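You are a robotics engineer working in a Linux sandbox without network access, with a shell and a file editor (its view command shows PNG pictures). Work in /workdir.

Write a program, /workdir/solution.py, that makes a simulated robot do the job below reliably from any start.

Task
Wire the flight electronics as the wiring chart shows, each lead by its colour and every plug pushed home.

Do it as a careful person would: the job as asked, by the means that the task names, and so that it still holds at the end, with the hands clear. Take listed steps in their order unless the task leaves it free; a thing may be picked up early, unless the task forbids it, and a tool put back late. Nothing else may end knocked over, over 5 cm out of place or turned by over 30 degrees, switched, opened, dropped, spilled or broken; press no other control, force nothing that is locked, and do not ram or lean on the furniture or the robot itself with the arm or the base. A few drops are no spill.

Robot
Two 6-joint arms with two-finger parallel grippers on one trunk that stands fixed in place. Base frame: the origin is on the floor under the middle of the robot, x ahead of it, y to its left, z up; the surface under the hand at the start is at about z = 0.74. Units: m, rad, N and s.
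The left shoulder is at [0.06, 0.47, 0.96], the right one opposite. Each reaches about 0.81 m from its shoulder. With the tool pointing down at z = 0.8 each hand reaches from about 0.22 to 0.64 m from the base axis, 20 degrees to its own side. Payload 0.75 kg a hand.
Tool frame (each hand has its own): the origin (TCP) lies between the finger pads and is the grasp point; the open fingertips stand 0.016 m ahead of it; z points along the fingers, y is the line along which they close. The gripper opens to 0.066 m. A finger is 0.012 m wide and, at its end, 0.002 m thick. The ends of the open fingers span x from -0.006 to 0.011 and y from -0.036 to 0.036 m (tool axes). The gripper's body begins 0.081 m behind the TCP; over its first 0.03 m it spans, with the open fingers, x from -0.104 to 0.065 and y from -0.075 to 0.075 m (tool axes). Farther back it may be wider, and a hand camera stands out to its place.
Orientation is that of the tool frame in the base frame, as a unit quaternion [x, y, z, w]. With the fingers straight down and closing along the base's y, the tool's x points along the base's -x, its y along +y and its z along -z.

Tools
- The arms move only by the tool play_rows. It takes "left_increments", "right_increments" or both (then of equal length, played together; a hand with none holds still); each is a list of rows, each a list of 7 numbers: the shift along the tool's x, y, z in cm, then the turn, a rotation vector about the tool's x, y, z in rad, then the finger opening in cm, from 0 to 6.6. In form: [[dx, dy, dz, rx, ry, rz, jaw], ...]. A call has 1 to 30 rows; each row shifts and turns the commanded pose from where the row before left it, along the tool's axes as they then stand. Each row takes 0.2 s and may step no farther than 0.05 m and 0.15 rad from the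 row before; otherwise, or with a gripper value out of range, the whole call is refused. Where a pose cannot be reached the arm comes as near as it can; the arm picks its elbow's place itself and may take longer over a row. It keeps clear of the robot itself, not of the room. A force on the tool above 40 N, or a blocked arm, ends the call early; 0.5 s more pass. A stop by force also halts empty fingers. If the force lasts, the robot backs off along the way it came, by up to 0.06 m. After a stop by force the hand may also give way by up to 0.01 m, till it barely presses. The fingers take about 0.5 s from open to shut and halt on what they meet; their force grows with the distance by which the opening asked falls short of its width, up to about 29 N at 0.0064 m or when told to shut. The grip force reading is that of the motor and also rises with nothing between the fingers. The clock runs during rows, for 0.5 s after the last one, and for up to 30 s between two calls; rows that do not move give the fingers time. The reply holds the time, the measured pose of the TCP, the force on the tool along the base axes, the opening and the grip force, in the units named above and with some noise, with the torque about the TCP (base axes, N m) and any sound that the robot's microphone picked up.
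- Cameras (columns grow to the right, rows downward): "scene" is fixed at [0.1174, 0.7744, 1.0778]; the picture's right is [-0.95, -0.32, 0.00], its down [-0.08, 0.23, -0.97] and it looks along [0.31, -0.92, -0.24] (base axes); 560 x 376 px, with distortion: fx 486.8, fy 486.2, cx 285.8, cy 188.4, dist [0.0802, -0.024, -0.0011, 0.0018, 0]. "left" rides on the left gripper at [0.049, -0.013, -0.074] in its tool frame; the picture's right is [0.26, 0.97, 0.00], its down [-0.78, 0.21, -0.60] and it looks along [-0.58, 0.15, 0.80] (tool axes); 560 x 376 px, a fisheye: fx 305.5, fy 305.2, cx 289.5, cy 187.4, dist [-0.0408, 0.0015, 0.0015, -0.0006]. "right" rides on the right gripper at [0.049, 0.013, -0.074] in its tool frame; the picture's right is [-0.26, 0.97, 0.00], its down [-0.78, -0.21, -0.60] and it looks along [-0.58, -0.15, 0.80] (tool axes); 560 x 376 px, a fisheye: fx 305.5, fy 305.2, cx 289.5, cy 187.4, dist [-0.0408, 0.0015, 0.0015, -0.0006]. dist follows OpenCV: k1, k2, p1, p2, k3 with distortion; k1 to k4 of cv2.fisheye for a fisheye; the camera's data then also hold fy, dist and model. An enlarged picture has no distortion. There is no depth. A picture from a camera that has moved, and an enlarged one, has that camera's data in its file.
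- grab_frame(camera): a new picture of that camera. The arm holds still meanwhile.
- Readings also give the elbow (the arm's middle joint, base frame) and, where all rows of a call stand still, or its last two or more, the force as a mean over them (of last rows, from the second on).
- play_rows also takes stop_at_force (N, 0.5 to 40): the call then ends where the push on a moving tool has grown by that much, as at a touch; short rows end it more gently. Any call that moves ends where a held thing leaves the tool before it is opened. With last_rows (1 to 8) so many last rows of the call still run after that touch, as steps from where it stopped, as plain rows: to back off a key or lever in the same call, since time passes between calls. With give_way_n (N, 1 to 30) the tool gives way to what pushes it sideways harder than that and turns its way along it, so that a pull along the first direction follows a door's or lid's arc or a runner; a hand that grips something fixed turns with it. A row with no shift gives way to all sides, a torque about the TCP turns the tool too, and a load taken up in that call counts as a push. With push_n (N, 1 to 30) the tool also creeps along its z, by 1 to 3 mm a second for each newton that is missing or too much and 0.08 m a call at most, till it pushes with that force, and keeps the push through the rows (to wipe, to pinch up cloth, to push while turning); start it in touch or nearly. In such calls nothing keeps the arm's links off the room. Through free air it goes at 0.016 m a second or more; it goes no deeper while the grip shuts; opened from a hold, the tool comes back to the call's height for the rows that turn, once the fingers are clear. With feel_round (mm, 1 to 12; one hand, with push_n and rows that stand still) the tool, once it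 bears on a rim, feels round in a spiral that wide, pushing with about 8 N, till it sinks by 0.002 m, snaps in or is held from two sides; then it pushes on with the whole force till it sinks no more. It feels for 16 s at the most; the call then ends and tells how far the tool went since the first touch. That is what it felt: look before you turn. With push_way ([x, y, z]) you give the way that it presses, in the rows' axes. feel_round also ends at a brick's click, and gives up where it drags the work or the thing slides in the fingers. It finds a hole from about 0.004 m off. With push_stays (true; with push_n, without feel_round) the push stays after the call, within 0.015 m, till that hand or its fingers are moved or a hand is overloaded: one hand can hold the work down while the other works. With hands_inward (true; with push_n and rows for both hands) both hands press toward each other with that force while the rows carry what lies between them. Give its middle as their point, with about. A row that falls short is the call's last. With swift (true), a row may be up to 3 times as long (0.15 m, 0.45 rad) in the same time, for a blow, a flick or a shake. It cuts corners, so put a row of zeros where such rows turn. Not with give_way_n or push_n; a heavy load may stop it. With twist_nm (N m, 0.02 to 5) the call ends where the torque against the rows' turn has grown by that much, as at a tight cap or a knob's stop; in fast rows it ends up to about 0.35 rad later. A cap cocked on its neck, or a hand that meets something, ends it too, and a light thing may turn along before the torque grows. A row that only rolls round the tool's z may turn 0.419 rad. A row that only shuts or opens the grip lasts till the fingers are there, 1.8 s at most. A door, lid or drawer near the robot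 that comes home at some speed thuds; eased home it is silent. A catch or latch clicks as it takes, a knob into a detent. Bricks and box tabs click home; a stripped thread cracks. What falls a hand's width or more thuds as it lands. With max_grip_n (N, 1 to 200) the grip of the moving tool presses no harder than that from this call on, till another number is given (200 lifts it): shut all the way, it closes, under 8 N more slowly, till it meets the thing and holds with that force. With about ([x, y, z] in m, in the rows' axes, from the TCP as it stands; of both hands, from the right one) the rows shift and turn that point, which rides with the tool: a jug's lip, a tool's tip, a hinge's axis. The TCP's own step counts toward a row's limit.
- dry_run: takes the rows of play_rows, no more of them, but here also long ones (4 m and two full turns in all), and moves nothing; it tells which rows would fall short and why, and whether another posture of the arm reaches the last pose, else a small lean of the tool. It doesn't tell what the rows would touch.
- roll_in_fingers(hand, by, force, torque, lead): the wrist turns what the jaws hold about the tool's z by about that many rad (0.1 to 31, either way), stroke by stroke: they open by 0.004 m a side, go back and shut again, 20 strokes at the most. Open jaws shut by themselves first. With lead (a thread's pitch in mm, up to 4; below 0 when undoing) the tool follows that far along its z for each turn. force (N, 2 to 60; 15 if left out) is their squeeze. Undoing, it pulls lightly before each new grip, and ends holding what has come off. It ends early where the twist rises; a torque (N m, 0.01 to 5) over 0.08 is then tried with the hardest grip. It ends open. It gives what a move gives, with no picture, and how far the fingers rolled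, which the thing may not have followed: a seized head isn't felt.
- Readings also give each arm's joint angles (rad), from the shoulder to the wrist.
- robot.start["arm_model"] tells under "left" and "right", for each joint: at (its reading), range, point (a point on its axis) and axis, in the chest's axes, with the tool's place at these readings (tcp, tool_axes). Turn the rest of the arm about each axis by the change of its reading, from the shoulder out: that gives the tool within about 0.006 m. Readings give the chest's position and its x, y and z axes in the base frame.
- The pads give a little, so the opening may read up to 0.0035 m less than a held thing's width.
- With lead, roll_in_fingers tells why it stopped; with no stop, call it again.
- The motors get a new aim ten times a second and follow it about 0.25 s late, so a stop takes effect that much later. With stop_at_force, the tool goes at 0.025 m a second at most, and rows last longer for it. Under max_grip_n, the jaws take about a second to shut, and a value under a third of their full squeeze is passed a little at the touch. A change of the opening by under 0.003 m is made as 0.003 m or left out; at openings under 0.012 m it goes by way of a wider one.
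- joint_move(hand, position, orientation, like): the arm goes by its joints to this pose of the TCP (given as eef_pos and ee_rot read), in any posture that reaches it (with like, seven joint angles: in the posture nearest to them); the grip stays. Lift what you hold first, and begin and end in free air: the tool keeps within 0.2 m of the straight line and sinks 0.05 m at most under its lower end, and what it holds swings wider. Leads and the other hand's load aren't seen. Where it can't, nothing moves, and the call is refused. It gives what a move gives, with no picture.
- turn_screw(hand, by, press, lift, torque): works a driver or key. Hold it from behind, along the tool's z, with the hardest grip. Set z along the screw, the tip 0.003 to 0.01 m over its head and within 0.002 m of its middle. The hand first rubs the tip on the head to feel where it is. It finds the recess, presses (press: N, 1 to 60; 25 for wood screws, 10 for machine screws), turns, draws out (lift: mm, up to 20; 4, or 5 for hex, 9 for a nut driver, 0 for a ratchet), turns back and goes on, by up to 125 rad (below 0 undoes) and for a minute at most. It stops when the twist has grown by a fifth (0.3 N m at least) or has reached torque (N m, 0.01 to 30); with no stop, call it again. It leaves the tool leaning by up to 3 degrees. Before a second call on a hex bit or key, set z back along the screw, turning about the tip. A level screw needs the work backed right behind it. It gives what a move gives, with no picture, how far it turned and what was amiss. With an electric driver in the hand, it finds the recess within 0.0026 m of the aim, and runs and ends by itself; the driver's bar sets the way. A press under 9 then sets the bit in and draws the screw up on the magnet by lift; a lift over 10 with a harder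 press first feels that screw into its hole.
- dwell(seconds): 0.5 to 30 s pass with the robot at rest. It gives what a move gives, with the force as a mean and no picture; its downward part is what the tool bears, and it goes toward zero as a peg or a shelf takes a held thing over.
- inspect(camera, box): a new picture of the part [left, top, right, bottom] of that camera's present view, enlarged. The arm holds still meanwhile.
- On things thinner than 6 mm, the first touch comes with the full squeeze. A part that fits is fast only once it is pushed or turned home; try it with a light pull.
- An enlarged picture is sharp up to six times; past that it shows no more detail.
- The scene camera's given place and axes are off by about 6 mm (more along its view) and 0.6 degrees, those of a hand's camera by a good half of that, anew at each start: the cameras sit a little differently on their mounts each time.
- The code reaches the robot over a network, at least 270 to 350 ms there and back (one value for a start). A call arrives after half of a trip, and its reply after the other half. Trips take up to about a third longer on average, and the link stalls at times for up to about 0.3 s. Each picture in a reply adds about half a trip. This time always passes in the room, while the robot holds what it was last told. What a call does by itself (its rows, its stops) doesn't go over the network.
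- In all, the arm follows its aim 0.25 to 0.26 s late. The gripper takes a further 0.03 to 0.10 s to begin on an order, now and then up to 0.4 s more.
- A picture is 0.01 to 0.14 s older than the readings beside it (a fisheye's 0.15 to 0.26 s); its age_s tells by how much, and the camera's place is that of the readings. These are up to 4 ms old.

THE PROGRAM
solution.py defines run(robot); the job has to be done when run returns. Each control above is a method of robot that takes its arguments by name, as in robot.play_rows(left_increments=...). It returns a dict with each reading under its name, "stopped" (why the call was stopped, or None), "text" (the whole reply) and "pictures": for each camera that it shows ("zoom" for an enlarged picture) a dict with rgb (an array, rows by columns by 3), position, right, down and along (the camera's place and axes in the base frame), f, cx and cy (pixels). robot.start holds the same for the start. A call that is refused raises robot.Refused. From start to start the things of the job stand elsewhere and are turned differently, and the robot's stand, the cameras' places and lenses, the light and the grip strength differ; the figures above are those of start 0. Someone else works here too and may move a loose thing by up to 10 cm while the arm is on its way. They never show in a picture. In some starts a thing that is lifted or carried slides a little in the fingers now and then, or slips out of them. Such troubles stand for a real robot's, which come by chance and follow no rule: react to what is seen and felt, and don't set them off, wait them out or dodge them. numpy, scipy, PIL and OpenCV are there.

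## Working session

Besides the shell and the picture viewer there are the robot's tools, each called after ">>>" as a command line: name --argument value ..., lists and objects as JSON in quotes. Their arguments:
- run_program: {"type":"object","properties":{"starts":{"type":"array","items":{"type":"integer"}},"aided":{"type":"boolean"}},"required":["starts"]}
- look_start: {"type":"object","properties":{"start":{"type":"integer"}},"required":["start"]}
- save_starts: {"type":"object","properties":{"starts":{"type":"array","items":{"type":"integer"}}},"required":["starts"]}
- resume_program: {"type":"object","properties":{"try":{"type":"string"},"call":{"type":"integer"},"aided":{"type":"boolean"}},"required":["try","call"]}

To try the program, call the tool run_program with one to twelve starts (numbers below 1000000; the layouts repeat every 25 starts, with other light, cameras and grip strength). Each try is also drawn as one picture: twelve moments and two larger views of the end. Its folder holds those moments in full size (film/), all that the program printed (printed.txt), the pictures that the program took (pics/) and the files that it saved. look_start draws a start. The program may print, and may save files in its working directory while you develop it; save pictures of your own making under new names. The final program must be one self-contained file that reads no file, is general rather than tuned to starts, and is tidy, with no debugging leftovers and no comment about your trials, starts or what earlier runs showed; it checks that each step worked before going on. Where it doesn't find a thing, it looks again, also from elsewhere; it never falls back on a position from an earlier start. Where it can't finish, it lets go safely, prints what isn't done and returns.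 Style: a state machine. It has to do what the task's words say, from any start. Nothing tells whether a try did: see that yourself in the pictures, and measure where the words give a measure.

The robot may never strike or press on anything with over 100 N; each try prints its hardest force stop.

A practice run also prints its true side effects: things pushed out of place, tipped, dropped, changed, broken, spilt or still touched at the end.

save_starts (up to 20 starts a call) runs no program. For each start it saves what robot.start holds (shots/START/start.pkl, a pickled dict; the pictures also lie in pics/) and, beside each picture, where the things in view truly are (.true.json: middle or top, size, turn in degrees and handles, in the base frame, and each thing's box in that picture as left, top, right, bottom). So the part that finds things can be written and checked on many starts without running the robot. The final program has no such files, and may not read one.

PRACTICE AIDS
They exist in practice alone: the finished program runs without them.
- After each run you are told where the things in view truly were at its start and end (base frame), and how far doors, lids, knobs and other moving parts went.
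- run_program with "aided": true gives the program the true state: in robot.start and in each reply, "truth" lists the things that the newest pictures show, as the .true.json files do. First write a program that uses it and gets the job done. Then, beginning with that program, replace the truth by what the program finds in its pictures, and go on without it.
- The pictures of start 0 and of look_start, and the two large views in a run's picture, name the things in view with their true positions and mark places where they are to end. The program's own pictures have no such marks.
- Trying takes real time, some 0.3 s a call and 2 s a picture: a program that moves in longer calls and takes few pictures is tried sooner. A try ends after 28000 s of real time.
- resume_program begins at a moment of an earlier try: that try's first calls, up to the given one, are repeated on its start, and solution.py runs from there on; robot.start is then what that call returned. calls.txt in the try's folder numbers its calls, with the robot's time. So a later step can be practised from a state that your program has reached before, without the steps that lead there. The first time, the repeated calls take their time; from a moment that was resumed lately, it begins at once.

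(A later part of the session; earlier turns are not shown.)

```bash
cd /workdir && cat src/g_plan.py src/h_order.py
```

```text
# ---------------------------------------------------------------------------------------------
# Grasps: where and how to take a plug.
# ---------------------------------------------------------------------------------------------

CARRY_HEIGHT = 0.062   # of a carried plug
TRAVEL_HEIGHT = 0.10   # of the empty tool
STAGING_GAP = 0.045    # from here the mat is behind a held plug in the picture
MAT_CLEARANCE = 2.8 * MM  # of the open fingertips, which come forward as they shut
FINGER_ROOM = 4.5 * MM  # a finger's end needs this much free mat beside a plug
LEAST_SPARE = -1.5 * MM  # with less room than that, a plug is first drawn clear
BEST_STATION = 18 * MM
PLUGGING_STATIONS = np.array([15, 18, 21]) * MM
BOOT_STATION = 37 * MM
MOVING_STATIONS = np.array([9, 12, 15, 18, 21, 24, 37, 50, 62]) * MM
PLUGGING_PITCHES = np.arange(15, 46, 5) * DEG
MOVING_PITCHES = np.array([15, 5, 25, 35, -10, 45]) * DEG
TIPPING_ROLLS = np.array([-25, 38]) * DEG  # of the tool as it takes a plug that lies on its edge, and as it lets go
ALL_CLEAR = {BEST_STATION: (0.03, 0.03)}


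def middle_of(plug):
    return apply(plug, np.array([-0.015, 0, 0]))


def distance(plug, other):
    return np.linalg.norm((middle_of(plug) - middle_of(other))[:2])


def at_socket(port, depth=None, up=0.0):
    """The plug's pose with its nose this deep in the socket (home if not given)."""
    nose = SHAPES[port.kind].nose
    return pose(port.place + [0 if depth is None else depth - nose, 0, up])


def way_in(port):
    """The poses through which a carried plug comes to its socket."""
    return [at_socket(port, -STAGING_GAP, up=CARRY_HEIGHT - SOCKET_HEIGHT),
            at_socket(port, -STAGING_GAP, up=0.004), at_socket(port)]


def raised(place, height):
    """The tool drawn back along its fingers till it stands that much higher."""
    return shifted(place, height / place[2, 2] * place[:3, 2])


def strikes(place, opening, ports):
    """Whether the gripper would touch the mat, the units, the chart, the wall or the plugs in these ports."""
    if any(z < (0.05 if x > -0.06 else 0.008) for x, _, z in apply(place, GRIPPER_BODY)):
        return True
    fingers = [finger_corners(opening, side) for side in (-1, 1)]
    fingers += [(corners[4:] + corners[:-4]) / 2 for corners in fingers]
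    x, y, z = apply(place, np.vstack([GRIPPER_BODY] + fingers)).T
    if np.any((x > -0.002) & (z < UNIT_HEIGHT + 0.018) | (x > 0.045 + 0.17 * z) | (y < MAT_ENDS[0])):
        return True
    for port in ports:
        shape = SHAPES[port.kind]
        x, y, z = apply(inverse(place), port.place - np.outer(np.arange(0, 0.052, 0.004), EX)).T
        front, back, _, outer = (np.interp(-z, -FINGER[:, 0], column) for column in FINGER.T[1:])
        radius = np.where(np.arange(len(x)) * 0.004 < shape.length, shape.width / 2, 0.004) + 0.001
        if np.any((z < FINGERTIP[2] + radius) & (x > front - 0.005) & (x < back + 0.005)
                  & (np.abs(y) < opening / 2 + outer + radius)):
            return True
    return False


def clutter(picture, colour, points):
    """How much the picture shows other leads, and the lead of that colour, at a grid of points."""
    pixels = picture.project(apply(inverse(picture.camera), points))
    rgb, seen = sample(picture.rgb, pixels), picture.shows_freely(pixels) & (points[..., 0] < -0.006)
    others = np.max([likeness(rgb, other, picture.mat) for other in LEADS if other != colour], axis=0)
    return others * seen, likeness(rgb, colour, picture.mat) * seen


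def free_room(picture, shape, plug):
    """For each station along a lying plug, how far the mat is free to the right and left of its axis."""
    hide_plug(picture, shape, inverse(picture.camera) @ plug, 0.7 * MM)
    cell = 0.5 * MM
    along, aside = np.meshgrid(np.arange(-0.08, 0.01, cell), np.arange(-0.03, 0.0301, cell), indexing="ij")
    points = apply(plug, np.stack([along, aside, 0 * along + CORD_RADIUS - shape.height / 2], axis=-1))
    others, own = clutter(picture, shape.colour, points)
    taken = np.maximum(others, own * ((along > shape.back) | (np.abs(aside) > 0.012))) > 0.55
    taken = cv2.morphologyEx(taken.astype(np.uint8), cv2.MORPH_OPEN, np.ones((4, 4), np.uint8)) > 0
    room = {}
    for station in MOVING_STATIONS:
        blocked = aside[taken & (np.abs(along + station) < 0.009)]
        room[station] = np.array([-blocked[blocked <= 0].max(initial=-0.03), blocked[blocked >= 0].min(initial=0.03)])
    return room


def is_covered(shape, rooms):
    """Whether a cord seems to lie across the plug."""
    return any(min(room) < shape.width / 2 for station, room in rooms.items() if station < -shape.back)


def is_way_free(picture, shape, plug, spot, station):
    """Whether fingers that hold the plug there meet no other lead on the straight way to the spot."""
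    fingers = np.array([[-station, side * (shape.width / 2 + MM), 0] for side in (-1, 0, 1)])
    points = np.linspace(apply(plug, fingers), apply(spot, fingers), 2 + int(distance(plug, spot) / (1.5 * MM)))
    points[..., 2] = 2 * CORD_RADIUS
    return (clutter(picture, shape.colour, points)[0] > 0.55).sum() < 3


def squared(plug):
    """The plug's pose without any roll."""
    level = unit(np.cross(EZ, plug[:3, 0]))
    return pose(plug[:3, 3], np.c_[plug[:3, 0], level, np.cross(plug[:3, 0], level)])


class Grasp:
    """A way to take a plug: with which hand and lean, how far behind its shoulder, and how far apart the fingers."""

    def __init__(self, hand, shape, pitch, roll, station, room, is_on_mat=True):
        self.hand, self.shape, self.pitch, self.roll, self.station = hand, shape, pitch, roll, station
        self.width = shape.width if station < shape.length else 0.007 if station < -shape.back else 2 * CORD_RADIUS
        self.spare = np.min(room) - self.width / 2 - FINGER_ROOM
        right, left = np.clip((np.array(room) - self.width / 2 - 2.5 * MM) / 2, 2 * MM, (4.5 if roll else 7) * MM)
        self.opening, self.aside = self.width + right + left, (left - right) / 2
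        clearance = MAT_CLEARANCE if station < shape.length else MAT_CLEARANCE / 2
        clearance += (self.opening / 2 + MM) * np.sin(abs(roll))
        self.reach = (shape.height / 2 - clearance) / np.cos(roll) if is_on_mat else 8 * MM

    def place(self, plug, is_shut=False):
        """The tool's place at the plug, its fingertips by `reach` beyond the plug's axis.

        The tool leans along with a plug whose nose clearly points up or down.
        """
        dip = np.clip(-np.arcsin(plug[2, 0]), -25 * DEG, 25 * DEG)
        axes = tool_axes(heading(plug[:3, 0]), self.pitch - dip + np.clip(dip, -5 * DEG, 5 * DEG))
        axes = turn(self.roll * plug[:3, 0]) @ axes
        beyond = (self.reach - (FINGERTIP[0] - PAD_MIDDLE) * np.sin(abs(self.pitch))) / np.cos(self.pitch)
        pad = np.array([PAD_MIDDLE, 0, FINGERTIP[2] - beyond])
        return pose(apply(plug, -self.station * EX) + (not is_shut) * self.aside * axes[:, 1] - axes @ pad, axes)

    def held(self, plug):
        """The plug's pose in the tool frame once the fingers have centred and squared it."""
        return inverse(self.place(plug, is_shut=True)) @ squared(plug)


def way_through(*places):
    return [places[0]] + [place for first, last in zip(places, places[1:]) for place in line(first, last, 0.07, 0.3)]


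def lifted(plug):
    """Where a plug goes from the mat: up and a little back, clear of the plugs that are in."""
    place = plug[:3, 3] - 0.015 * plug[:3, 0]
    return pose([min(place[0], -0.05), place[1], CARRY_HEIGHT], plug[:3, :3])


def choose_grasp(hands, shape, plug, goals, rooms, pitches, ports, roll=0.0, is_on_mat=True):
    """The easiest grasp with which a hand can take the plug and carry it through the goal poses, or None."""
    best, least = None, np.inf
    for hand, pitch in itertools.product(hands, pitches):
        grasps = [Grasp(hand, shape, pitch, roll, station, room, is_on_mat) for station, room in rooms.items()]
        grasps = [grasp for grasp in grasps if not strikes(grasp.place(plug), grasp.opening, ports)]
        if not grasps:
            continue
        grasp = max(grasps, key=lambda way: min(way.spare, 0.004) - 0.2 * abs(way.station - BEST_STATION))
        tool = inverse(grasp.held(plug))
        lever = abs(apply(hand.bench, goals[-1][:3, 3])[1] - hand.pivots[0, 1])
        cost = abs(pitch - 17 * DEG) / (10 * DEG) + 5 * lever - min(grasp.spare, 0) / MM
        if cost < least and not strikes(goals[-1] @ tool, grasp.width, ports if roll else []):
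            over = pose(lifted(plug)[:3, 3])
            ease = hand.ease(way_through(*(goal @ tool for goal in [over, plug, lifted(plug)] + goals)))
            if ease > 0 and cost + 2 * (1 - ease) < least:
                best, least = grasp, cost + 2 * (1 - ease)
    return best


def viewing_place(hand, point, ports):
    """A place from which the hand's camera sees a point of the mat between the open fingers, or None."""
    facing = heading(apply(hand.bench, point) - hand.pivots[0])
    for yaw, pitch in [(yaw, pitch) for yaw in (0, facing / 2) for pitch in np.array([3, 12, 22, 32]) * DEG]:
        axes = tool_axes(yaw, pitch)
        eye = hand.true_mount[:3, 3]
        ray = axes @ unit(FINGERTIP * [0.5, 0, 1] - eye)
        place = pose(point + ray * 0.185 / ray[2] - axes @ eye, axes)
        if hand.ease([place]) > 0.3 and not strikes(place, OPEN, ports):
            return place
    return None


# ---------------------------------------------------------------------------------------------
# Leads, and the order of work: a lead that is in should not run over a plug that is still loose.
# ---------------------------------------------------------------------------------------------

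# The wiring chart: each lead's two sockets, the left one first.
WIRING = {"green": ("RANGE FINDER DATA", "FLIGHT COMPUTER RANGE"),
          "blue": ("POSITIONING UNIT DATA", "FLIGHT COMPUTER GPS"),
          "red": ("FLIGHT COMPUTER POWER", "POWER MODULE 5 V"),
          "yellow": ("FLIGHT COMPUTER LINK", "VIDEO RADIO LINK"),
          "orange": ("POWER MODULE 12 V", "VIDEO RADIO POWER"),
          "white": ("VIDEO RADIO VIDEO", "SURVEY CAMERA VIDEO")}

CORD_LENGTH = 0.38
EASY_REACH = 0.58  # so far from its shoulder a hand can take a plug that lies askew
TRIES_PER_LEAD = 14
SHIFTS_PER_LEAD = 3
SHIFT_COST = 0.5  # of laying a plug aside beforehand, against the crowding that this saves


def is_in_sight(picture, plug):
    corners = apply(plug, np.array([[x, y, 0] for x in (0.004, -0.02, -0.044) for y in (-0.008, 0.008)]))
    pixels = picture.project(apply(inverse(picture.camera), corners))
    return picture.shows_freely(pixels[None]).all() and np.linalg.norm(corners[0] - picture.camera[:3, 3]) < 0.36


class Lead:
    """A lead: which of its sockets are filled, where its loose plugs lie, and where its loop first lay.

    A `stage` names, for each loose plug, the port that it will have gone into by then, or None.
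    """

    def __init__(self, colour):
        self.colour, self.shape = colour, Shape(colour)
        self.ports = [PORTS[name] for name in WIRING[colour]]
        self.filled, self.loose = [], []
        self.loop = (self.ports[0].place + self.ports[1].place) / 2 - 0.25 * EX
        self.last_place = self.loop + 0.15 * EX
        self.tries = self.shifts = self.tippings = 0

    def has_lost_plug(self):
        return len(self.filled) + len(self.loose) < 2 and self.tries < TRIES_PER_LEAD

    def record(self, picture):
        """Brings the loose plugs up to date with a picture."""
        wanted = 2 - len(self.filled)
        found = spot_plugs(picture, self.shape, [-0.14, picture.camera[1, 3]], 0.2) if wanted else []
        sure = [plug for score, plug in found if score > 0.8]
        unseen = [plug for plug in self.loose if not is_in_sight(picture, plug)]
        known = [middle_of(plug) for plug in self.loose] + [self.last_place]
        likely = [plug for score, plug in found if score <= 0.8 and is_in_sight(picture, plug)
                  and (score > 0.6 or np.linalg.norm((known - middle_of(plug))[:, :2], axis=1).min() < 0.03)]
        kept = []
        for plugs, apart in ((sure, 0.012), (unseen, 0.03), (likely, 0.025)):
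            kept += [plug for plug in plugs if all(distance(plug, other) > apart for other in kept)]
        gone = [plug for plug in self.loose if all(distance(plug, other) > 0.03 for other in kept)]
        if gone or kept and not self.loose:
            self.last_place = middle_of((gone + kept)[0])
        self.loose = sorted(kept[:wanted], key=lambda plug: -middle_of(plug)[1])
        if self.loose and not self.filled and not self.shifts:
            self.loop = np.mean([apply(plug, -0.2 * EX) for plug in self.loose], axis=0)

    def nearest(self, plug):
        """The number of the loose plug that lies about where this one is, or None."""
        near = [k for k, other in enumerate(self.loose) if distance(plug, other) < 0.04]
        return min(near, key=lambda k: distance(plug, self.loose[k]), default=None)

    def stages(self):
        """Every stage that the lead can go through, the present one first."""
        ports = [None] + [port for port in self.ports if port not in self.filled and self.tries < TRIES_PER_LEAD]
        return [stage for stage in itertools.product(ports, repeat=len(self.loose))
                if all(stage.count(port) < 2 for port in ports[1:])]

    def obstacles(self, stage, without=None):
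        """Likely courses of the lead at a stage, as points (x, y, room needed beside it, harm in touching it).

        The end with the plug numbered `without` is left out.
        """
        ends = [at_socket(port) for port in self.filled]
        ends += [plug if port is None else at_socket(port) for plug, port in zip(self.loose, stage)]
        ends += [pose(self.loop + 0.2 * EX)] * (2 - len(ends))
        if without is not None:
            ends.append(ends.pop(len(self.filled) + without))
        share = np.linspace(0, 1, 41)[:, None]
        weights = np.hstack([(1 - share) ** 3, 3 * share * (1 - share) ** 2, 3 * share ** 2 * (1 - share), share ** 3])
        boots = [apply(end, self.shape.back * EX)[:2] for end in ends]
        bodies = [np.c_[apply(end, np.outer(np.linspace(0, self.shape.back, 5), EX))[:, :2],
                        np.tile((0.034, 6) if end[2, 3] > 0.025 else (0.026, 1.5), (5, 1))] for end in ends]
        courses = []
        for pull in (0.2, 0.7, 1.2):
            ways = [unit((pull - 1) * end[:2, 0] + pull * unit(self.loop[:2] - boot)) for end, boot in zip(ends, boots)]
            for reach in np.arange(0.02, 0.3, 0.02):
                cord = weights @ [boots[0], boots[0] + reach * ways[0], boots[1] + reach * ways[1], boots[1]]
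                along = np.r_[0, np.cumsum(np.linalg.norm(np.diff(cord, axis=0), axis=1))]
                if along[-1] > CORD_LENGTH:
                    break
            aloft = np.max([(end[2, 3] > 0.025) * ramp(-far, -0.07, 0.08)
                            for end, far in zip(ends, (along, along[-1] - along))], axis=0)
            course = np.vstack([bodies[0], np.c_[cord, 0.017 + 0.007 * aloft, 1 + aloft], bodies[1]])
            courses.append(course if without is None else course[:26])
        return np.array(courses)


def crowding(plugs, obstacles):
    """For each of these lying plugs, how likely the fingers are to meet a lead there, weighed by the harm."""
    grips = np.array([apply(plug, np.outer([-0.008, -0.018, -0.028, -0.036], EX))[:, :2] for plug in plugs])
    gaps = np.linalg.norm(grips[:, None, None] - obstacles[None, :, :, None, :2], axis=-1).min(axis=-1)
    return (obstacles[..., 3] * ramp(obstacles[..., 2] - gaps, 0, 0.012)).max(axis=2).mean(axis=1)


def crowding_at(stages, lead, number, plugs):
    """The crowding that one of a lead's loose plugs would meet at each of these poses, with the leads at these stages."""
    return sum(crowding(plugs, other.obstacles(stage, number if other is lead else None))
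               for other, stage in stages.items())


def best_order(leads, near):
    """The least costly order, as (lead, number of the plug, port, the leads' stages before that move).

    Among orders that are about as good, it begins close to the place `near`.
    """
    stages = [lead.stages() for lead in leads]
    obstacles = [[lead.obstacles(stage) for stage in own] for lead, own in zip(leads, stages)]
    moves, value = [], np.zeros([len(own) for own in stages])
    for axis, lead in enumerate(leads):
        for number, plug in enumerate(lead.loose):
            own = [lead.obstacles(stage, number) for stage in stages[axis]]
            tables = [[crowding([plug], course)[0] for course in (own if other is lead else courses)]
                      for other, courses in zip(leads, obstacles)]
            risk = sum(np.ix_(*tables))
            cap = risk.flat[0] + SHIFT_COST if lead.shifts < SHIFTS_PER_LEAD else np.inf
            cost = np.moveaxis(np.minimum(risk, cap) + 0.05 * risk, axis, 0)
            for (first, before), (second, after) in itertools.permutations(enumerate(stages[axis]), 2):
                if before[number] is None and after[number] and before == after[:number] + (None,) + after[number + 1:]:
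                    way = abs(after[number].place[1] - plug[1, 3])
                    is_crossed = len(before) == 2 and after[number] is not lead.ports[number]
                    moves.append((axis, number, first, second, cost[first] + 2 * way ** 2 + 0.05 * is_crossed))
                    np.moveaxis(value, axis, 0)[first] = np.inf
    for _ in range(sum(len(lead.loose) for lead in leads)):
        for axis, _, first, second, cost in moves:
            view = np.moveaxis(value, axis, 0)
            view[first] = np.minimum(view[first], view[second] + cost)

    state, order = [0] * len(leads), []

    def total(move):
        axis, number, _, second, cost = move
        rest = tuple(state[:axis] + state[axis + 1:])
        detour = abs(leads[axis].loose[number][1, 3] - near[1])
        return cost[rest] + np.moveaxis(value, axis, 0)[second][rest] + 0.15 * detour

    while options := [move for move in moves if move[2] == state[move[0]]]:
        axis, number, _, second, _ = min(options, key=total)
        port = stages[axis][second][number]
        order.append((leads[axis], number, port, {lead: own[k] for lead, own, k in zip(leads, stages, state)}))
        state[axis], near = second, port.place
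    return order


def plug_in_the_way(order):
    """The move, if any, whose plug had better be laid aside before the first move crowds it."""
    for move in order[1:]:
        lead, number, _, stages = move
        now, next_up, then = (crowding_at(at, lead, number, [lead.loose[number]])[0]
                              for at in (order[0][3], order[1][3], stages))
        if lead.shifts < SHIFTS_PER_LEAD and then > now + SHIFT_COST and next_up > now + 0.15:
            return move
    return None


def free_spots(picture, lead, number, port, shoulder, now, then, toll):
    """Poses on the mat at which a loose plug would be free both now and then, as (cost, pose), best first.

    They should be within easy reach from this shoulder. Each metre of the way there costs `toll`.
    """
    plug, shape = lead.loose[number], lead.shape
    spots = [pose([x, y, shape.height / 2]) for x in np.arange(-0.035, -0.2, -0.015)
             for y in np.clip(plug[1, 3] + np.arange(-0.15, 0.151, 0.006), MAT_ENDS[0] + 0.11, MAT_ENDS[1] - 0.06)]
    ends = [at_socket(other) for other in lead.filled] + [end for k, end in enumerate(lead.loose) if k != number]
    spots = [spot for spot in spots if all(distance(spot, end) < 0.7 * CORD_LENGTH for end in ends)]
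    if not spots:
        return []
    places = np.array([spot[:3, 3] for spot in spots])
    costs = crowding_at(now, lead, number, spots) + crowding_at(then, lead, number, spots)
    costs += toll * np.linalg.norm(places - plug[:3, 3], axis=1)
    costs += np.abs(places[:, 1] - port.place[1]) + np.abs(places[:, 0] + 0.09)
    costs += 20 * np.maximum(np.linalg.norm((places - shoulder)[:, :2], axis=1) - EASY_REACH, 0)
    if picture is not None:
        patch = np.array([[x, y, -shape.height / 2] for x in np.arange(-0.034, 0, 0.003)
                          for y in np.arange(-0.018, 0.0181, 0.002)])
        costs += 10 * (clutter(picture, lead.colour, places[:, None] + patch)[0] > 0.55).mean(axis=1)
    return [(costs[k], spots[k]) for k in np.argsort(costs)]
```

```bash
cd /workdir && cat src/f_hand.py src/d_plug.py
```

```text
# ---------------------------------------------------------------------------------------------
# The hands: fingers and camera, and where they truly are at the bench.
# ---------------------------------------------------------------------------------------------

FINGERTIP = np.array([7.5, 0, 16]) * MM  # the corner of the fingers' ends that is nearest the camera
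PAD_MIDDLE = 2.5 * MM
PAD_GIVE = 1.5 * MM                      # by this much a held plug reads narrower than it is

# Sections through a finger in the tool frame: z, least and greatest x, least and greatest y beyond the opening.
FINGER = np.array([[16, -2.5, 7.5, 0, 2], [-10, -7, 15, 2.6, 12], [-35, -11, 21, 5, 28], [-81, -19, 30, 10, 42]]) * MM
GRIPPER_BODY = np.array([[x, y, z] for x in (-104, -20, 65) for y in (-75, 0, 75) for z in (-81, -111)]) * MM

LONGEST_WIND_UP = 0.066                  # by which the command may lead the tool round the waist
READING_ERROR = spread(4 * MM, 1.7 * DEG)


def finger_corners(opening, side, sections=FINGER):
    return np.array([[x, side * (opening / 2 + out), z] for z, front, back, inner, outer in sections
                     for x in (front, back) for out in (inner, outer)])


def mount_by_fingertips(picture, mount, opening):
    """Moves the camera's place on the gripper to where the fingertips show it. Returns it and the match."""
    cell, margin = 0.2 * MM, 65
    outline = np.array([[-14.5, 2.6], [-9.7, 0], [0, 0], [0, 1.2], [-1.8, 7]]) * MM
    points, inward = along_outline(outline, 0.3 * MM, closed=False)
    low, size = outline.min(axis=0), np.ceil(np.ptp(outline, axis=0) / cell).astype(int) + 1
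    x, y = np.meshgrid(*[first + np.arange(-margin, count + margin) * cell for first, count in zip(low, size)],
                       indexing="ij")
    normal, pull, match = np.zeros((3, 3)), np.zeros(3), 1.0
    for side in (-1, 1):
        tip = FINGERTIP + side * (opening - 0.9 * MM) / 2 * EY
        pixels = picture.project(apply(inverse(mount), tip + np.stack([x, side * y, 0 * x], axis=-1)))
        scores = edge_matches(sample(picture.grey, pixels), picture.shows(pixels), (points - low) / cell, -inward, size)
        ray = unit(tip + np.r_[(highest(scores) - margin) * cell * [1, side], 0] - mount[:3, 3])
        across = np.eye(3) - np.outer(ray, ray)
        normal, pull, match = normal + across, pull + across @ tip, min(match, scores.max())
    return pose(np.linalg.solve(normal, pull), mount[:3, :3]), match


class Hand(Arm):
    """An arm that tracks, by the labels in its pictures, how far its readings are off.

    A `place` is a true pose of the tool in the bench frame.
    """

    def __init__(self, robot, side):
        super().__init__(robot, side)
        self.read(robot.dwell(seconds=1.0))
        self.lens = Picture(robot.grab_frame(camera=side)["pictures"][side])
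        self.mount = self.true_mount = inverse(self.tool) @ self.lens.read
        self.mounts, self.tint = [], mat_tint(self.lens)
        self.calibrate(self.lens)
        self.bench = None
        self.error, self.usual_error, self.doubt = np.zeros(6), np.zeros(6), 3 * READING_ERROR
        self.last_seen_from, self.fixes = self.tool, 0
        self.is_parked = False

    def calibrate(self, picture):
        mount = self.mount
        for _ in range(2):
            mount, match = mount_by_fingertips(picture, mount, self.width)
        if match > 0.75:
            self.mounts.append(mount[:3, 3])
            self.true_mount = pose(np.median(self.mounts, axis=0), mount[:3, :3])

    def camera(self):
        read = inverse(self.bench) @ self.tool @ self.mount
        return pose(read[:3, 3] + self.error[:3], read[:3, :3] @ turn(self.error[3:]))

    def place(self):
        return self.camera() @ inverse(self.true_mount)

    def reading_at(self, place):
        camera = place @ self.true_mount
        read = pose(camera[:3, 3] - self.error[:3], camera[:3, :3] @ turn(-self.error[3:]))
        return self.bench @ read @ inverse(self.mount)

    def move(self, *places, stride):
        self.is_parked = False
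        self.go(*map(self.reading_at, places), stride=stride)

    def shift(self, *steps):
        """Shifts the command, without any turn, by each (vector in the bench's axes, rows)."""
        aims = [self.aim]
        for vector, rows in steps:
            step = np.r_[self.bench[:3, :3] @ vector / rows, 0, 0, 0]
            for _ in range(rows):
                aims.append(stepped(aims[-1], step))
        self.play(aims[1:] + aims[-1:] * SETTLING_ROWS)

    def press(self, rest, force, point):
        """Commands beyond the pose `rest` so that the soft joints push this point of the tool toward the units.

        The waist is softest. Where it would have to wind up too far, the socket bears a side load.
        """
        tool, slopes = self.forward(self.joints)
        slopes = slopes[:3] + np.cross(slopes[3:].T, tool[:3, :3] @ point).T
        ahead, aside = self.bench[:3, :2].T @ slopes
        most = LONGEST_WIND_UP * STIFFNESS[0] / np.linalg.norm(slopes[:, 0])
        side_load = (np.clip(force * ahead[0], -most, most) - force * ahead[0]) / aside[0]
        joints = self.solve(rest, self.aim_joints)[0] + (force * ahead + side_load * aside) / STIFFNESS
        self.play(line(self.aim, self.forward(joints)[0], 0.01))

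    def relax(self):
        self.play(line(self.aim, self.forward(self.joints - self.sag)[0], 0.04, 0.12))

    def photograph(self, points=None):
        """A plain picture, or an enlarged one that holds these points of the tool frame."""
        if points is None:
            picture = Picture(self.robot.grab_frame(camera=self.side)["pictures"][self.side])
        else:
            pixels = self.lens.project(apply(inverse(self.true_mount), np.asarray(points)))
            half = np.clip(np.ptp(pixels, axis=0).max() / 2 + 8, 60, 140)
            middle = np.clip((pixels.min(axis=0) + pixels.max(axis=0)) / 2, half, self.lens.size - half)
            box = np.round(np.r_[middle - half, middle + half]).astype(int).tolist()
            picture = Picture(self.robot.inspect(camera=self.side, box=box)["pictures"]["zoom"])
        self.tool = picture.read @ inverse(self.mount)
        self.joints = self.solve(self.tool, self.joints)[0]
        picture.mat = mat_colour(picture, self.tint)
        for side in (-1, 1):
            for upper in (1, 2, 3):
                corners = finger_corners(self.width, side, FINGER[upper - 1:upper + 1])
                picture.hide(apply(inverse(self.true_mount), corners), rank=1 + int(side * self.mount[1, 3] > 0))
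        return picture

    def orient(self, picture):
        """Corrects the hand's place by the labels in its newest picture. Returns their fix."""
        travel = step_between(self.last_seen_from, self.tool)
        kept = np.exp(-(np.linalg.norm(travel[:3]) + 0.3 * np.linalg.norm(travel[3:]) + 0.002) / 0.6)
        self.error = self.usual_error + kept * (self.error - self.usual_error)
        self.doubt = kept ** 2 * self.doubt + (1 - kept ** 2) * READING_ERROR
        self.last_seen_from = self.tool
        guess, variances = self.camera(), np.diag(self.doubt)
        reach = 3.5 * np.sqrt(variances[:3].max() + variances[3:].max() * (guess[0, 3] ** 2 + guess[2, 3] ** 2))
        fix = locate(picture, guess, self.doubt, np.clip(reach, 0.004, 0.03))
        if fix.is_sound:
            self.adopt(fix)
        note("fix", self.side[0], "%.1f" % (1000 * reach), self.error * [1e3, 1e3, 1e3, 57, 57, 57], "%.2f %.2f" % (fix.support, fix.quality))
        picture.camera = self.camera()
        return fix

    def adopt(self, fix):
        read = inverse(self.bench) @ self.tool @ self.mount
        self.error = np.r_[fix.camera[:3, 3] - read[:3, 3], turn_of(read[:3, :3].T @ fix.camera[:3, :3])]
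        self.last_seen_from, self.fixes = self.tool, self.fixes + 1
        self.usual_error = self.usual_error + max(0.15, 1 / self.fixes) * (self.error - self.usual_error)
        self.doubt = fix.covariance + spread(0.1 * MM, 0.03 * DEG)

    def ease(self, places):
        """How well the arm goes through these places in turn: 1 with room to spare, 0 or less if it cannot."""
        joints, ease = self.solve(self.reading_at(places[0]), self.home_joints(places[0]))[0], 1.0
        for place in places:
            joints, miss = self.solve(self.reading_at(place), joints)
            room = np.abs(joints[:, None] - self.limits).min(axis=1)
            ease = min(ease, 1 - miss / (0.3 * MM), (joints[2] - 0.3) / 0.25, (joints[4] - 0.12) / 0.2,
                       (room[1] - 0.035) / 0.2, (room[[0, 3, 4, 5]].min() - 0.12) / 0.2)
            if ease < -0.3:
                break
        return ease

    def home_joints(self, place):
        """A posture with the elbow up and the wrist bent down, facing this place."""
        facing = heading(apply(self.bench, place[:3, 3]) - self.pivots[0])
        waist = self.zero[0] + wrapped(facing - heading(self.zero_tool[:3, 3] - self.pivots[0])) * self.axes[0, 2]
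        return np.array([waist, 0.4, 1.3, 0, 1.2, self.zero[5] + waist - self.zero[0]])


# ---------------------------------------------------------------------------------------------
# Plugs. Plug frame: origin in the middle of the shoulder, x along the nose, z up as it lies.
# ---------------------------------------------------------------------------------------------

CORD_RADIUS = 2.0 * MM


# Each kind of plug, in mm: the length, width and height of its body, its nose, and the rounding of its edges.
PLUGS = {"jack": (28.4, 11.2, 11.2, 12, 0.5), "barrel": (28.2, 12.2, 12.2, 8, 0.6), "flat": (28.4, 17.3, 10.2, 8, 1.4),
         "square": (28.5, 17.3, 13.2, 11, 1.5), "video": (28.2, 19.4, 10.5, 8, 1.4)}

# Each lead: its kind of plug, and its hue, the leeway in that, and its least saturation against the mat.
LEADS = {"green": ("jack", -135, 32, 0.35), "blue": ("flat", 130, 35, 0.22),
         "red": ("barrel", -9, 19, 0.45), "orange": ("barrel", -45, 18, 0.45),
         "yellow": ("square", -80, 18, 0.45), "white": ("video", None, None, None)}


class Shape:
    """A lead's plug as it lies: a round or flat body with a boot behind it and a nose in front."""

    def __init__(self, colour, is_on_edge=False):
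        self.colour, self.kind, self.is_on_edge = colour, LEADS[colour][0], is_on_edge
        self.length, self.width, self.height, self.nose, rounding = np.array(PLUGS[self.kind]) * MM
        mouth_width, mouth_height, self.is_round = MOUTHS[self.kind]
        if is_on_edge:
            self.width, self.height, mouth_width, mouth_height = self.height, self.width, mouth_height, mouth_width
        self.back = -(self.length + 12 * MM)
        self.tip = np.array([[x, y * mouth_width * MM / 2, z * mouth_height * MM / 2]
                             for x in (0, self.nose) for y in (-1, 1) for z in (-1, 1)])
        self.body = self.rounded_body(rounding)
        self.boot = np.vstack([self.ring(-self.length, 4.05 * MM), self.ring(self.back, 2.6 * MM)])
        self.cord = np.vstack([self.ring(self.back, 1.15 * CORD_RADIUS),
                               self.ring(self.back - 8 * MM, 1.5 * CORD_RADIUS)])

    @staticmethod
    def ring(x, radius):
        angles = np.arange(32) * np.pi / 16
        return np.c_[np.full(32, x), radius * np.cos(angles), radius * np.sin(angles)]

    def rounded_body(self, rounding):
        arc = np.linspace(0, np.pi / 2, 4)
        if self.is_round:
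            return np.vstack([self.ring(-self.length / 2 + end * (self.length / 2 - rounding * (1 - np.sin(a))),
                                        self.width / 2 - rounding * (1 - np.cos(a)))
                              for end in (-1, 1) for a in arc])
        octant = np.array([[np.cos(a) * np.cos(b), np.cos(a) * np.sin(b), np.sin(a)] for a in arc for b in arc])
        core = np.array([self.length, self.width, self.height]) / 2 - rounding
        signs = np.array([[a, b, c] for a in (-1, 1) for b in (-1, 1) for c in (-1, 1)])
        return (signs[:, None] * (core + rounding * octant)).reshape(-1, 3) - [self.length / 2, 0, 0]


SHAPES = {shape.kind: shape for shape in map(Shape, LEADS)}


def ramp(values, middle, width):
    return np.clip((values - middle) / width + 0.5, 0, 1)


def chroma_of(rgb):
    logs = np.log(rgb + 8)
    return np.stack([logs[..., 0] - logs[..., 1], logs[..., 2] - logs[..., 1]], axis=-1), logs.mean(axis=-1)


def mat_tint(picture):
    """The mat's chroma where it is not overexposed, in a plain picture from above whose upper middle it fills."""
    width, height = picture.size
    rough = np.median(chroma_of(picture.rgb[:height // 4, width // 4:3 * width // 4].reshape(-1, 3))[0], axis=0)
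    rgb = cv2.blur(picture.rgb, (5, 5))[::3, ::3].reshape(-1, 3)
    chroma, level = chroma_of(rgb)
    alike = (np.abs(chroma - rough - [0, 0.04]) < [0.06, 0.1]).all(axis=1) & (level > 4.6) & (rgb.max(axis=1) < 242)
    return np.median(chroma[alike], axis=0) if alike.sum() > 200 else rough


def mat_colour(picture, tint):
    """The mat's chroma and its brightness in this picture."""
    chroma, level = chroma_of(cv2.blur(picture.rgb, (5, 5))[:picture.size[1] // 2:4, ::4].reshape(-1, 3))
    alike = (np.linalg.norm(chroma - tint, axis=1) < 0.08) & (level > 4.0)
    return tint, np.percentile(level[alike], 70) if alike.sum() > 50 else 4.9


def likeness(rgb, colour, mat):
    """How much these pixels look like a lead of that colour, from 0 to 1."""
    chroma, level = chroma_of(rgb)
    chroma = chroma - mat[0]
    _, hue, leeway, least = LEADS[colour]
    saturation = np.linalg.norm(chroma, axis=-1)
    if hue is None:
        paler = np.where(rgb[..., 2] < 248, 1.5 * (chroma[..., 0] - chroma[..., 1]), 3.3 * chroma[..., 0])
        return ramp(paler + 0.7 * np.maximum(level - mat[1], -0.12), 0.26, 0.25) * ramp(-saturation, -0.36, 0.12)
    off_hue = np.abs(wrapped(np.arctan2(chroma[..., 1], chroma[..., 0]) - hue * DEG)) / DEG
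    return ramp(saturation, least, 0.8 * least) * ramp(-off_hue, -leeway, 10)


def plug_template(shape, yaw, cell):
    """Weights round a lying plug's middle: positive on its body, boot and cord, negative beside them."""
    steps = np.arange(-round(0.046 / cell), round(0.046 / cell) + 1) * cell
    x, y = np.meshgrid(steps, steps, indexing="ij")
    along = x * np.cos(yaw) + y * np.sin(yaw) - shape.length / 2
    aside = np.abs(y * np.cos(yaw) - x * np.sin(yaw))
    half = shape.width / 2
    body = (along < 0) & (along > -shape.length)
    tail = (along <= -shape.length) & (along > shape.back - 0.012)
    zones = [(0.45, body & (aside < half) & (aside > 0.003)), (0.35, body & (aside <= 0.003)),
             (0.2, tail & (aside < 0.0025)),
             (-0.5, (along < 0) & (along > shape.back) & (aside > half + 0.004) & (aside < half + 0.008)),
             (-0.25, tail & (along < -shape.length - 0.004) & (aside > 0.006) & (aside < 0.011)),
             (-0.3, (along > 0.005) & (along < 0.025) & (aside < half))]
    return sum(weight * zone / zone.sum() for weight, zone in zones).astype(np.float32)


def spot_plugs(picture, shape, middle, span, yaws=np.arange(36) * 10 * DEG, least=0.42):
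    """Such plugs that lie on the mat within `span` of a place, as (score, pose), best first."""
    cell = 1.2 * MM
    count = round((span + 0.046) / cell)
    steps = np.arange(-count, count + 1) * cell
    x, y = np.meshgrid(middle[0] + steps[middle[0] + steps < 0.035], middle[1] + steps, indexing="ij")
    pixels = picture.project(apply(inverse(picture.camera), np.stack([x, y, 0 * x + shape.height / 2], axis=-1)))
    on_mat = x + (x - picture.camera[0, 3]) * shape.height / 2 / picture.camera[2, 3] < -0.003
    on_mat &= (y > MAT_ENDS[0]) & (y < MAT_ENDS[1])
    alike = likeness(sample(picture.rgb, pixels), shape.colour, picture.mat) * on_mat * picture.shows_freely(pixels)
    templates = [plug_template(shape, yaw, cell) for yaw in yaws]
    border, found = len(templates[0]) // 2, []
    while len(found) < 2 and min(alike.shape) > 2 * border and alike.sum() * cell ** 2 > 1e-4:
        scores = np.array([cv2.matchTemplate(alike.astype(np.float32), template, cv2.TM_CCORR)
                           for template in templates])
        if scores.max() < least:
            break
        k, row, column = highest(scores)
        centre = [x[row + border, 0], y[0, column + border], shape.height / 2]
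        plug = pose(centre, turn(yaws[k] * EZ)) @ pose(shape.length / 2 * EX)
        found.append((float(scores.max()), plug))
        along, aside, _ = np.moveaxis(apply(inverse(plug), np.stack([x, y, 0 * x], axis=-1)), -1, 0)
        alike[(along < 0.008) & (along > shape.back) & (np.abs(aside) < shape.width / 2 + 0.003)] = 0
    return found


def silhouette(picture, shape, plug, count=150):
    """Points of the outline of a plug's body and boot, its pose given in the camera's frame.

    Each point lies between two corners of the model. Returns their numbers, its share of the way
    between them and the outward normals in the picture.
    """
    corners = np.vstack([shape.body, shape.boot, shape.cord])
    pixels = picture.project(apply(plug, corners))
    starts = np.cumsum([0, len(shape.body), len(shape.boot), len(shape.cord)])
    hulls = [first + cv2.convexHull(pixels[first:last].astype(np.float32), returnPoints=False)[:, 0]
             for first, last in zip(starts, starts[1:])]
    lengths = [np.linalg.norm(pixels[np.roll(hull, -1)] - pixels[hull], axis=1) for hull in hulls]
    spacing = max((lengths[0].sum() + lengths[1].sum()) / count, 1.5)
    found = []
    for part in (0, 1):
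        hull, ends = hulls[part], np.cumsum(lengths[part])
        marks = np.arange(spacing / 2, ends[-1], spacing)
        side = np.searchsorted(ends, marks)
        first, second = hull[side], np.roll(hull, -1)[side]
        share = 1 - (ends[side] - marks) / lengths[part][side]
        run = pixels[second] - pixels[first]
        places = pixels[first] + share[:, None] * run
        normals = unit(run[:, ::-1] * [1, -1])
        normals *= np.sign(((places - pixels[hull].mean(axis=0)) * normals).sum(axis=1))[:, None]
        others = [pixels[other].astype(np.float32) for k, other in enumerate(hulls) if k != part]
        free = [all(cv2.pointPolygonTest(other, tuple(map(float, place)), True) < -0.4 * spacing for other in others)
                for place in places]
        found.append((first[free], second[free], share[free], normals[free]))
    return [np.concatenate(column) for column in zip(*found)]


def on_model(shape, first, second, share):
    corners = np.vstack([shape.body, shape.boot])
    return corners[first] + share[:, None] * (corners[second] - corners[first])


def colour_edges(picture, colour, middle, normals, reach, is_close=False):
    """Along each normal, where that colour ends; and whether it clearly does.

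    Once the guess is close, a change of shade counts too where the background has the same colour.
    """
    stride = max(reach / 6, 0.6)
    lines = middle[:, None] + (stride * np.arange(-11, 12))[:, None] * normals[:, None]
    rgb = sample(picture.rgb, lines)
    alike = likeness(rgb, colour, picture.mat)
    sums = np.cumsum(np.c_[np.zeros(len(rgb)), alike], axis=1)
    at = np.arange(5, 18)
    steps = ((sums[:, at - 1] - sums[:, at - 5]) - (sums[:, at + 6] - sums[:, at + 2])) / 4
    change = np.linalg.norm(np.sqrt(rgb[:, at + 1] + 6) - np.sqrt(rgb[:, at - 1] + 6), axis=-1)
    steps[is_close & (alike.min(axis=1) > 0.5) & (change.max(axis=1) > 0.35 + 2 * np.median(change, axis=1))] = 1
    clear = steps.max(axis=1, keepdims=True)
    best = np.argmax(change * (steps > 0.7 * clear) * (0.5 + steps), axis=1)
    near = np.abs(np.arange(13) - best[:, None]) <= 1
    place, height = crest(np.where(near, change, 0))
    found = picture.shows(lines).all(axis=1) & (clear[:, 0] > 0.4) & (height > 0)
    return middle + ((place - 6) * stride)[:, None] * normals, found


def fit_plug(picture, shape, camera, prior, covariance, reach, rank=0):
    """Fits a plug's pose to its outline, from a guess good to about `reach`. Both poses are in one frame.

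    Returns the pose and the share of the outline in sight that matches.
    """
    colour, view, plug = shape.colour, inverse(camera), prior
    for reach in np.geomspace(reach, 0.45 * MM, 2 + int(2.2 * np.log(reach / (0.45 * MM)))):
        first, second, share, normals = silhouette(picture, shape, view @ plug)
        points = on_model(shape, first, second, share)
        gain = picture.focal[0] / np.linalg.norm(apply(view @ plug, points).mean(axis=0))
        middle = picture.project(apply(view @ plug, points))
        in_sight = picture.shows_freely(middle[None], 8, rank)[0]
        edges, found = colour_edges(picture, colour, middle, normals, reach * gain, reach < MM)
        by_nose = (points[:, 0] > -MM) & (np.abs(points[:, 1]) < shape.tip[:, 1].max())
        found &= in_sight & ~(by_nose & (reach > 1.5 * MM) & (colour == "white"))
        if found.sum() < 12:
            return prior, 0.0
        sigma = 1.5 * np.hypot(0.5, 0.1 * MM * gain)

        def residuals(frame):
            offsets = picture.project(apply(view @ frame, points[found])) - edges[found]
            return (offsets * normals[found]).sum(axis=1) / sigma

        plug = fit_pose(residuals, plug, prior, covariance, max(1.5, 0.6 * reach * gain / sigma), 2)[0]
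    return plug, float((np.abs(residuals(plug)) < 1.35).sum() / max(in_sight.sum(), 0.6 * len(points)))


def hide_plug(picture, shape, plug, margin):
    """Marks a plug, its pose given in the camera's frame, as covering what is behind it."""
    for part in (shape.tip, shape.body, shape.boot, shape.cord):
        picture.hide(apply(plug, part), margin)


def hide_other_leads(picture, colour, margin):
    """Marks whatever has another lead's colour, and so many pixels round it, as covered."""
    others = np.max([likeness(picture.rgb, other, picture.mat) for other in LEADS if other != colour], axis=0)
    solid = cv2.morphologyEx((others > 0.85).astype(np.uint8), cv2.MORPH_OPEN, np.ones((margin, margin), np.uint8))
    picture.hidden = np.maximum(picture.hidden, cv2.dilate(solid, np.ones((2 * margin + 1,) * 2, np.uint8)))


def fit_lying(picture, shape, plug, doubt, reach):
    """Fits a plug that lies level on the mat, or is tilted by a cord; `doubt` is the covariance of the guess."""
    level = pose(plug[:3, 3], turn(heading(plug[:3, 0]) * EZ))
    fitted, match = fit_plug(picture, shape, picture.camera, level, doubt, reach)
    if match < 0.85:
        rolls = [0] if shape.is_round else [0, -20 * DEG, 20 * DEG]
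        guesses = [level @ pose(-back * EX, turn(dip * EY) @ turn(roll * EX))
                   for back, dip in ((0, 0), (5 * MM, 0), (2 * MM, 22 * DEG)) for roll in rolls]
        fits = [fit_plug(picture, shape, picture.camera, guess, doubt + spread(2 * MM, 6 * DEG), reach)
                for guess in guesses]
        tilted = max(fits, key=lambda fit: fit[1] * (fit[0][2, 2] > np.cos(45 * DEG)))
        if tilted[1] > match + 0.08 and tilted[0][2, 2] > np.cos(45 * DEG):
            return tilted
    return fitted, match


def fit_either_way(picture, shape, plug, doubt, reach):
    """Fits a plug on the mat that may be flat or on its edge. Returns its pose, the match and its shape as it lies."""
    fitted, match = fit_lying(picture, shape, plug, doubt, reach)
    if match < 0.8 and not shape.is_round:
        other = Shape(shape.colour, not shape.is_on_edge)
        turned = fit_lying(picture, other, shifted(plug, (other.height - shape.height) / 2 * EZ), doubt, reach)
        if turned[1] > max(match + 0.15, 0.6):
            return *turned, other
    return fitted, match, shape
```

```bash
cd /workdir && cat dev.py mkjob.py && cat src/e_arm.py && ls runs | tail -30 && grep -n "^.\{0,12\}fix" runs/025_start19/trace.txt | head -5
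```

```text
# ======== development wrapper ========
import pickle, time, io, glob, traceback
np.set_printoptions(suppress=True,precision=1,linewidth=250)
LOG=[]; TRACE=io.StringIO(); REPLAY=None; REC=None; LIMIT=900
def fmt(x):
    if isinstance(x,np.ndarray):
        if x.shape==(4,4): x=np.r_[x[:3,3]*1000,turn_of(x[:3,:3])/DEG]
        elif x.shape==(6,) and np.abs(x[:3]).max()<0.3 and np.abs(x).max()<1: x=x*[1e3,1e3,1e3,57.3,57.3,57.3]
        return '['+' '.join('%.1f'%v for v in x.ravel())+']'
    return str(x)
def note(*a): print(REC.n if REC else 0,*map(fmt,a),file=TRACE)
class Rec:
    def __init__(s,r):
        s.r=r; s.n=0; s.Refused=r.Refused; s.start=r.start; s.old=[]
        if REPLAY:
            s.start,L=pickle.load(open(glob.glob('/workdir/runs/%s/log.pkl'%REPLAY[0])[0],'rb')); s.old=L[:REPLAY[1]]
        s.last=s.start
    def __getattr__(s,name):
        def f(**k):
            if s.n>=LIMIT: raise RuntimeError('call limit')
            if s.n<len(s.old):
                n0,k0,o,_=s.old[s.n]; assert n0==name,(s.n,n0,name)
                for key in k:
                    if key.endswith('increments') and (np.shape(k[key])!=np.shape(k0.get(key)) or not np.allclose(k[key],k0[key],atol=2e-3)): note('REPLAY DIFFERS')
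                k=k0
            else: o=getattr(s.r,name)(**k)
            s.n+=1
            if 'clock' in o:
                s.last=o
                extra=[l for l in o['text'].split('\n') if 'out of reach' in l or not l.startswith(('left','right','chest','clock','stops so'))]
                if extra or o['stopped']: note('  TEXT t=%.0f'%o['clock'],o['stopped'] or '',' / '.join(extra)[:260])
            LOG.append((name,k,o,s.last))
            return o
        return f
    def save(s): pickle.dump((s.start,LOG),open('log.pkl','wb')); open('trace.txt','w').write(TRACE.getvalue())
final_run=run
def run(robot):
    global REC
    REC=Rec(robot)
    try: final_run(REC)
    except Exception: print(traceback.format_exc()[-120:]); note(traceback.format_exc())
    finally: REC.save()
PRESET=None; ONLY=None; TINTS=None
def preset():
    init=Job.__init__
    def patched(s,robot):
        init(s,robot); s.is_reviewed=True
        for name in PRESET: port=PORTS[name]; s.lead_at[port].filled.append(port)
        for side in TINTS or (): s.hands[side].tint=np.array(TINTS[side])
        for lead in s.leads:
            if ONLY and lead.colour not in ONLY: lead.tries=99
    Job.__init__=patched
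# rebuild a Job by replaying a log through lib (no robot):  job=replay(run,n)
import pickle,glob,sys
import numpy as np
def replay(run,n,src=None):
    d=glob.glob('/workdir/runs/%s*'%run)[0]
    s,L=pickle.load(open(d+'/log.pkl','rb'))
    G={'__name__':'sol'}; exec(compile(open(src or d+'/solution.py').read(),'solution.py','exec'),G)
    class Stop(Exception): pass
    class R:
        Refused=KeyError; start=s; i=0
        def __getattr__(r,name):
            def f(**k):
                if r.i>=n: raise Stop()
                assert L[r.i][0]==name,(r.i,name); r.i+=1; return L[r.i-1][2]
            return f
    job=G['Job'](R())
    try: job.run()
    except Stop: pass
    return job,G,L
# ---------------------------------------------------------------------------------------------
# The arms.
# ---------------------------------------------------------------------------------------------

JOINTS = [0, 1, 3, 4, 5, 6]
STIFFNESS = np.array([65, 250, 280, 70, 140, 12])  # N m per rad
PLAY = np.array([3, 28, 17, 5, 5, 5]) * 0.001      # rad of command that friction swallows on a reversal
SAG = np.array([0, 7, 0, 5, -3, -3]) * 0.001       # reading less command, in the middle of that play
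SETTLING_ROWS = 3
OPEN = 0.066


def tool_axes(yaw, pitch):
    """Fingers down, leaning forward by the pitch, closing across the heading."""
    return turn(yaw * EZ) @ turn(-pitch * EY) @ np.diag([-1.0, 1.0, -1.0])


def line(first, last, stride, swing=0.1):
    """Poses at even steps from the first (left out) to the last."""
    step = step_between(first, last)
    count = int(max(1, np.ceil(np.linalg.norm(step[:3]) / stride), np.ceil(np.linalg.norm(step[3:]) / swing)))
    return [stepped(first, step * (k + 1) / count) for k in range(count)]


class Halted(Exception):
    """A move ended early: on force, at the end of the arm's reach or because the held plug left the fingers."""


class Arm:
    """One arm. Its joints have play, so it keeps apart what it told and what it reads."""

    def __init__(self, robot, side):
        self.robot, self.side = robot, side
        start = robot.start
        model = start["arm_model"][side]
        chest = pose(start["chest position"], square(np.transpose(start["chest axes"])))
        self.zero = np.array(model["at"])[JOINTS]
        self.limits = np.array(model["range"])[JOINTS]
        self.pivots = apply(chest, np.array(model["point"])[JOINTS])
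        self.axes = unit(np.array(model["axis"])[JOINTS] @ chest[:3, :3].T)
        self.zero_tool = chest @ pose(model["tcp"], square(np.transpose(model["tool_axes"])))
        self.sounds = []
        self.read(start)
        self.aim, self.aim_joints, self.sag = self.tool, self.joints, SAG.copy()
        self.jaw = OPEN

    def forward(self, joints):
        """The tool's pose at these joint angles, and its slopes."""
        frame, axes, pivots = np.eye(4), [], []
        for angle, axis, pivot in zip(joints - self.zero, self.axes, self.pivots):
            axes.append(frame[:3, :3] @ axis)
            pivots.append(apply(frame, pivot))
            swing = turn(angle * axis)
            frame = frame @ pose(pivot - swing @ pivot, swing)
        tool = frame @ self.zero_tool
        return tool, np.vstack([np.cross(axes, tool[:3, 3] - pivots).T, np.transpose(axes)])

    def solve(self, target, joints):
        """The joint angles near these that come closest to a pose, and the distance left."""
        weights = np.array([1, 1, 1, 0.2, 0.2, 0.2])
        for _ in range(40):
            tool, slopes = self.forward(joints)
            miss = step_between(tool, target) * weights
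            if np.linalg.norm(miss) < 2e-6:
                break
            slopes = slopes * weights[:, None]
            change = np.linalg.solve(slopes.T @ slopes + 1e-6 * np.eye(6), slopes.T @ miss)
            joints = np.clip(joints + change * min(1, 0.3 / np.abs(change).max()), *self.limits.T)
        return joints, np.linalg.norm(miss)

    def read(self, reply):
        side = self.side
        self.tool = pose(reply[side + "_eef_pos"], Rotation.from_quat(reply[side + "_ee_rot"]).as_matrix())
        self.joints = self.solve(self.tool, np.array(reply[side + "_joint angles"])[JOINTS])[0]
        self.force = np.array(reply[side + "_contact_force"], float)
        self.width = reply[side + "_gripper_width"]
        self.sounds += [sound for sound in ("snap", "click", "pop") if sound in str(reply.get("heard"))]

    def play(self, aims):
        """Sends the commanded pose through these poses."""
        rows = []
        for before, aim in zip([self.aim] + aims, aims):
            step = inverse(before) @ aim
            row = np.r_[100 * step[:3, 3], turn_of(step[:3, :3])]
            rows.append([*(row * (np.abs(row).max() > 1e-7)).tolist(), 100 * min(self.jaw, OPEN)])
        offsets = self.joints - self.aim_joints
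        reply = self.robot.play_rows(**{self.side + "_increments": rows})
        self.read(reply)
        if reply["stopped"]:
            self.aim, self.aim_joints, self.sag = self.tool, self.joints, SAG.copy()
            raise Halted(reply["stopped"])
        if "out of reach" in reply["text"]:
            self.aim_joints = self.joints - offsets
            self.aim = self.forward(self.aim_joints)[0]
            raise Halted("out of reach")
        self.aim, self.aim_joints = aims[-1], self.solve(aims[-1], self.joints)[0]

    def follow(self, path):
        """Moves the tool, as it is read, through these poses, taking up the joints' play."""
        joints, offsets, aims = self.joints, self.joints - self.aim_joints, []
        marks, sense = joints, np.zeros(6)
        for target in path:
            joints = self.solve(target, joints)[0]
            moved = np.abs(joints - marks) > 0.0006
            sense = np.where(moved, np.sign(joints - marks), sense)
            marks = np.where(moved, joints, marks)
            offsets = np.where(sense == 0, offsets, self.sag - sense * PLAY / 2)
            aim = self.forward(joints - offsets)[0]
            aims += line(aims[-1] if aims else self.aim, aim, 0.048, 0.14)
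        before, aims = self.joints, aims + aims[-1:] * SETTLING_ROWS
        for first in range(0, len(aims), 30):
            self.play(aims[first:first + 30])
        offsets = self.joints - self.aim_joints
        shown = np.where((self.joints - before) * sense > 0.002, offsets + sense * PLAY / 2,
                         np.clip(self.sag, offsets - PLAY / 2, offsets + PLAY / 2))
        self.sag = self.sag + 0.6 * (shown - self.sag)

    def go(self, *targets, stride=0.03):
        path = []
        for target in targets:
            path += line(path[-1] if path else self.tool, target, stride)
        self.follow(path)

    def grip(self, opening):
        self.jaw = opening
        self.play([self.aim] * 2)


019_start1
019_start2
019_start3
019_start5
020_start1
020_start2
020_start3
020_start5
021_start2
022_start4
022_start6
022_start7
022_start8
023_start10
023_start11
023_start12
023_start13
023_start14
023_start15
023_start16
023_start9
024_start10
025_start16
025_start17
025_start18
025_start19
025_start20
025_start21
025_start22
025_start23
7:16 fix r 8.8 [-0.7 0.9 -0.5 0.5 0.5 -1.6] 3.79 0.78
9:16 fix r 30.0 [-1.8 -1.6 1.6 1.1 1.0 -1.6] 2.96 0.87
11:16 fix l 7.2 [1.9 1.3 -2.0 1.6 -0.8 -0.1] 4.54 0.95
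13:16 fix l 29.0 [2.9 -0.5 1.0 1.6 0.0 -0.8] 1.17 0.96
17:19 fix r 29.0 [-1.4 -1.1 1.2 1.0 0.9 -1.6] 2.34 0.46
```

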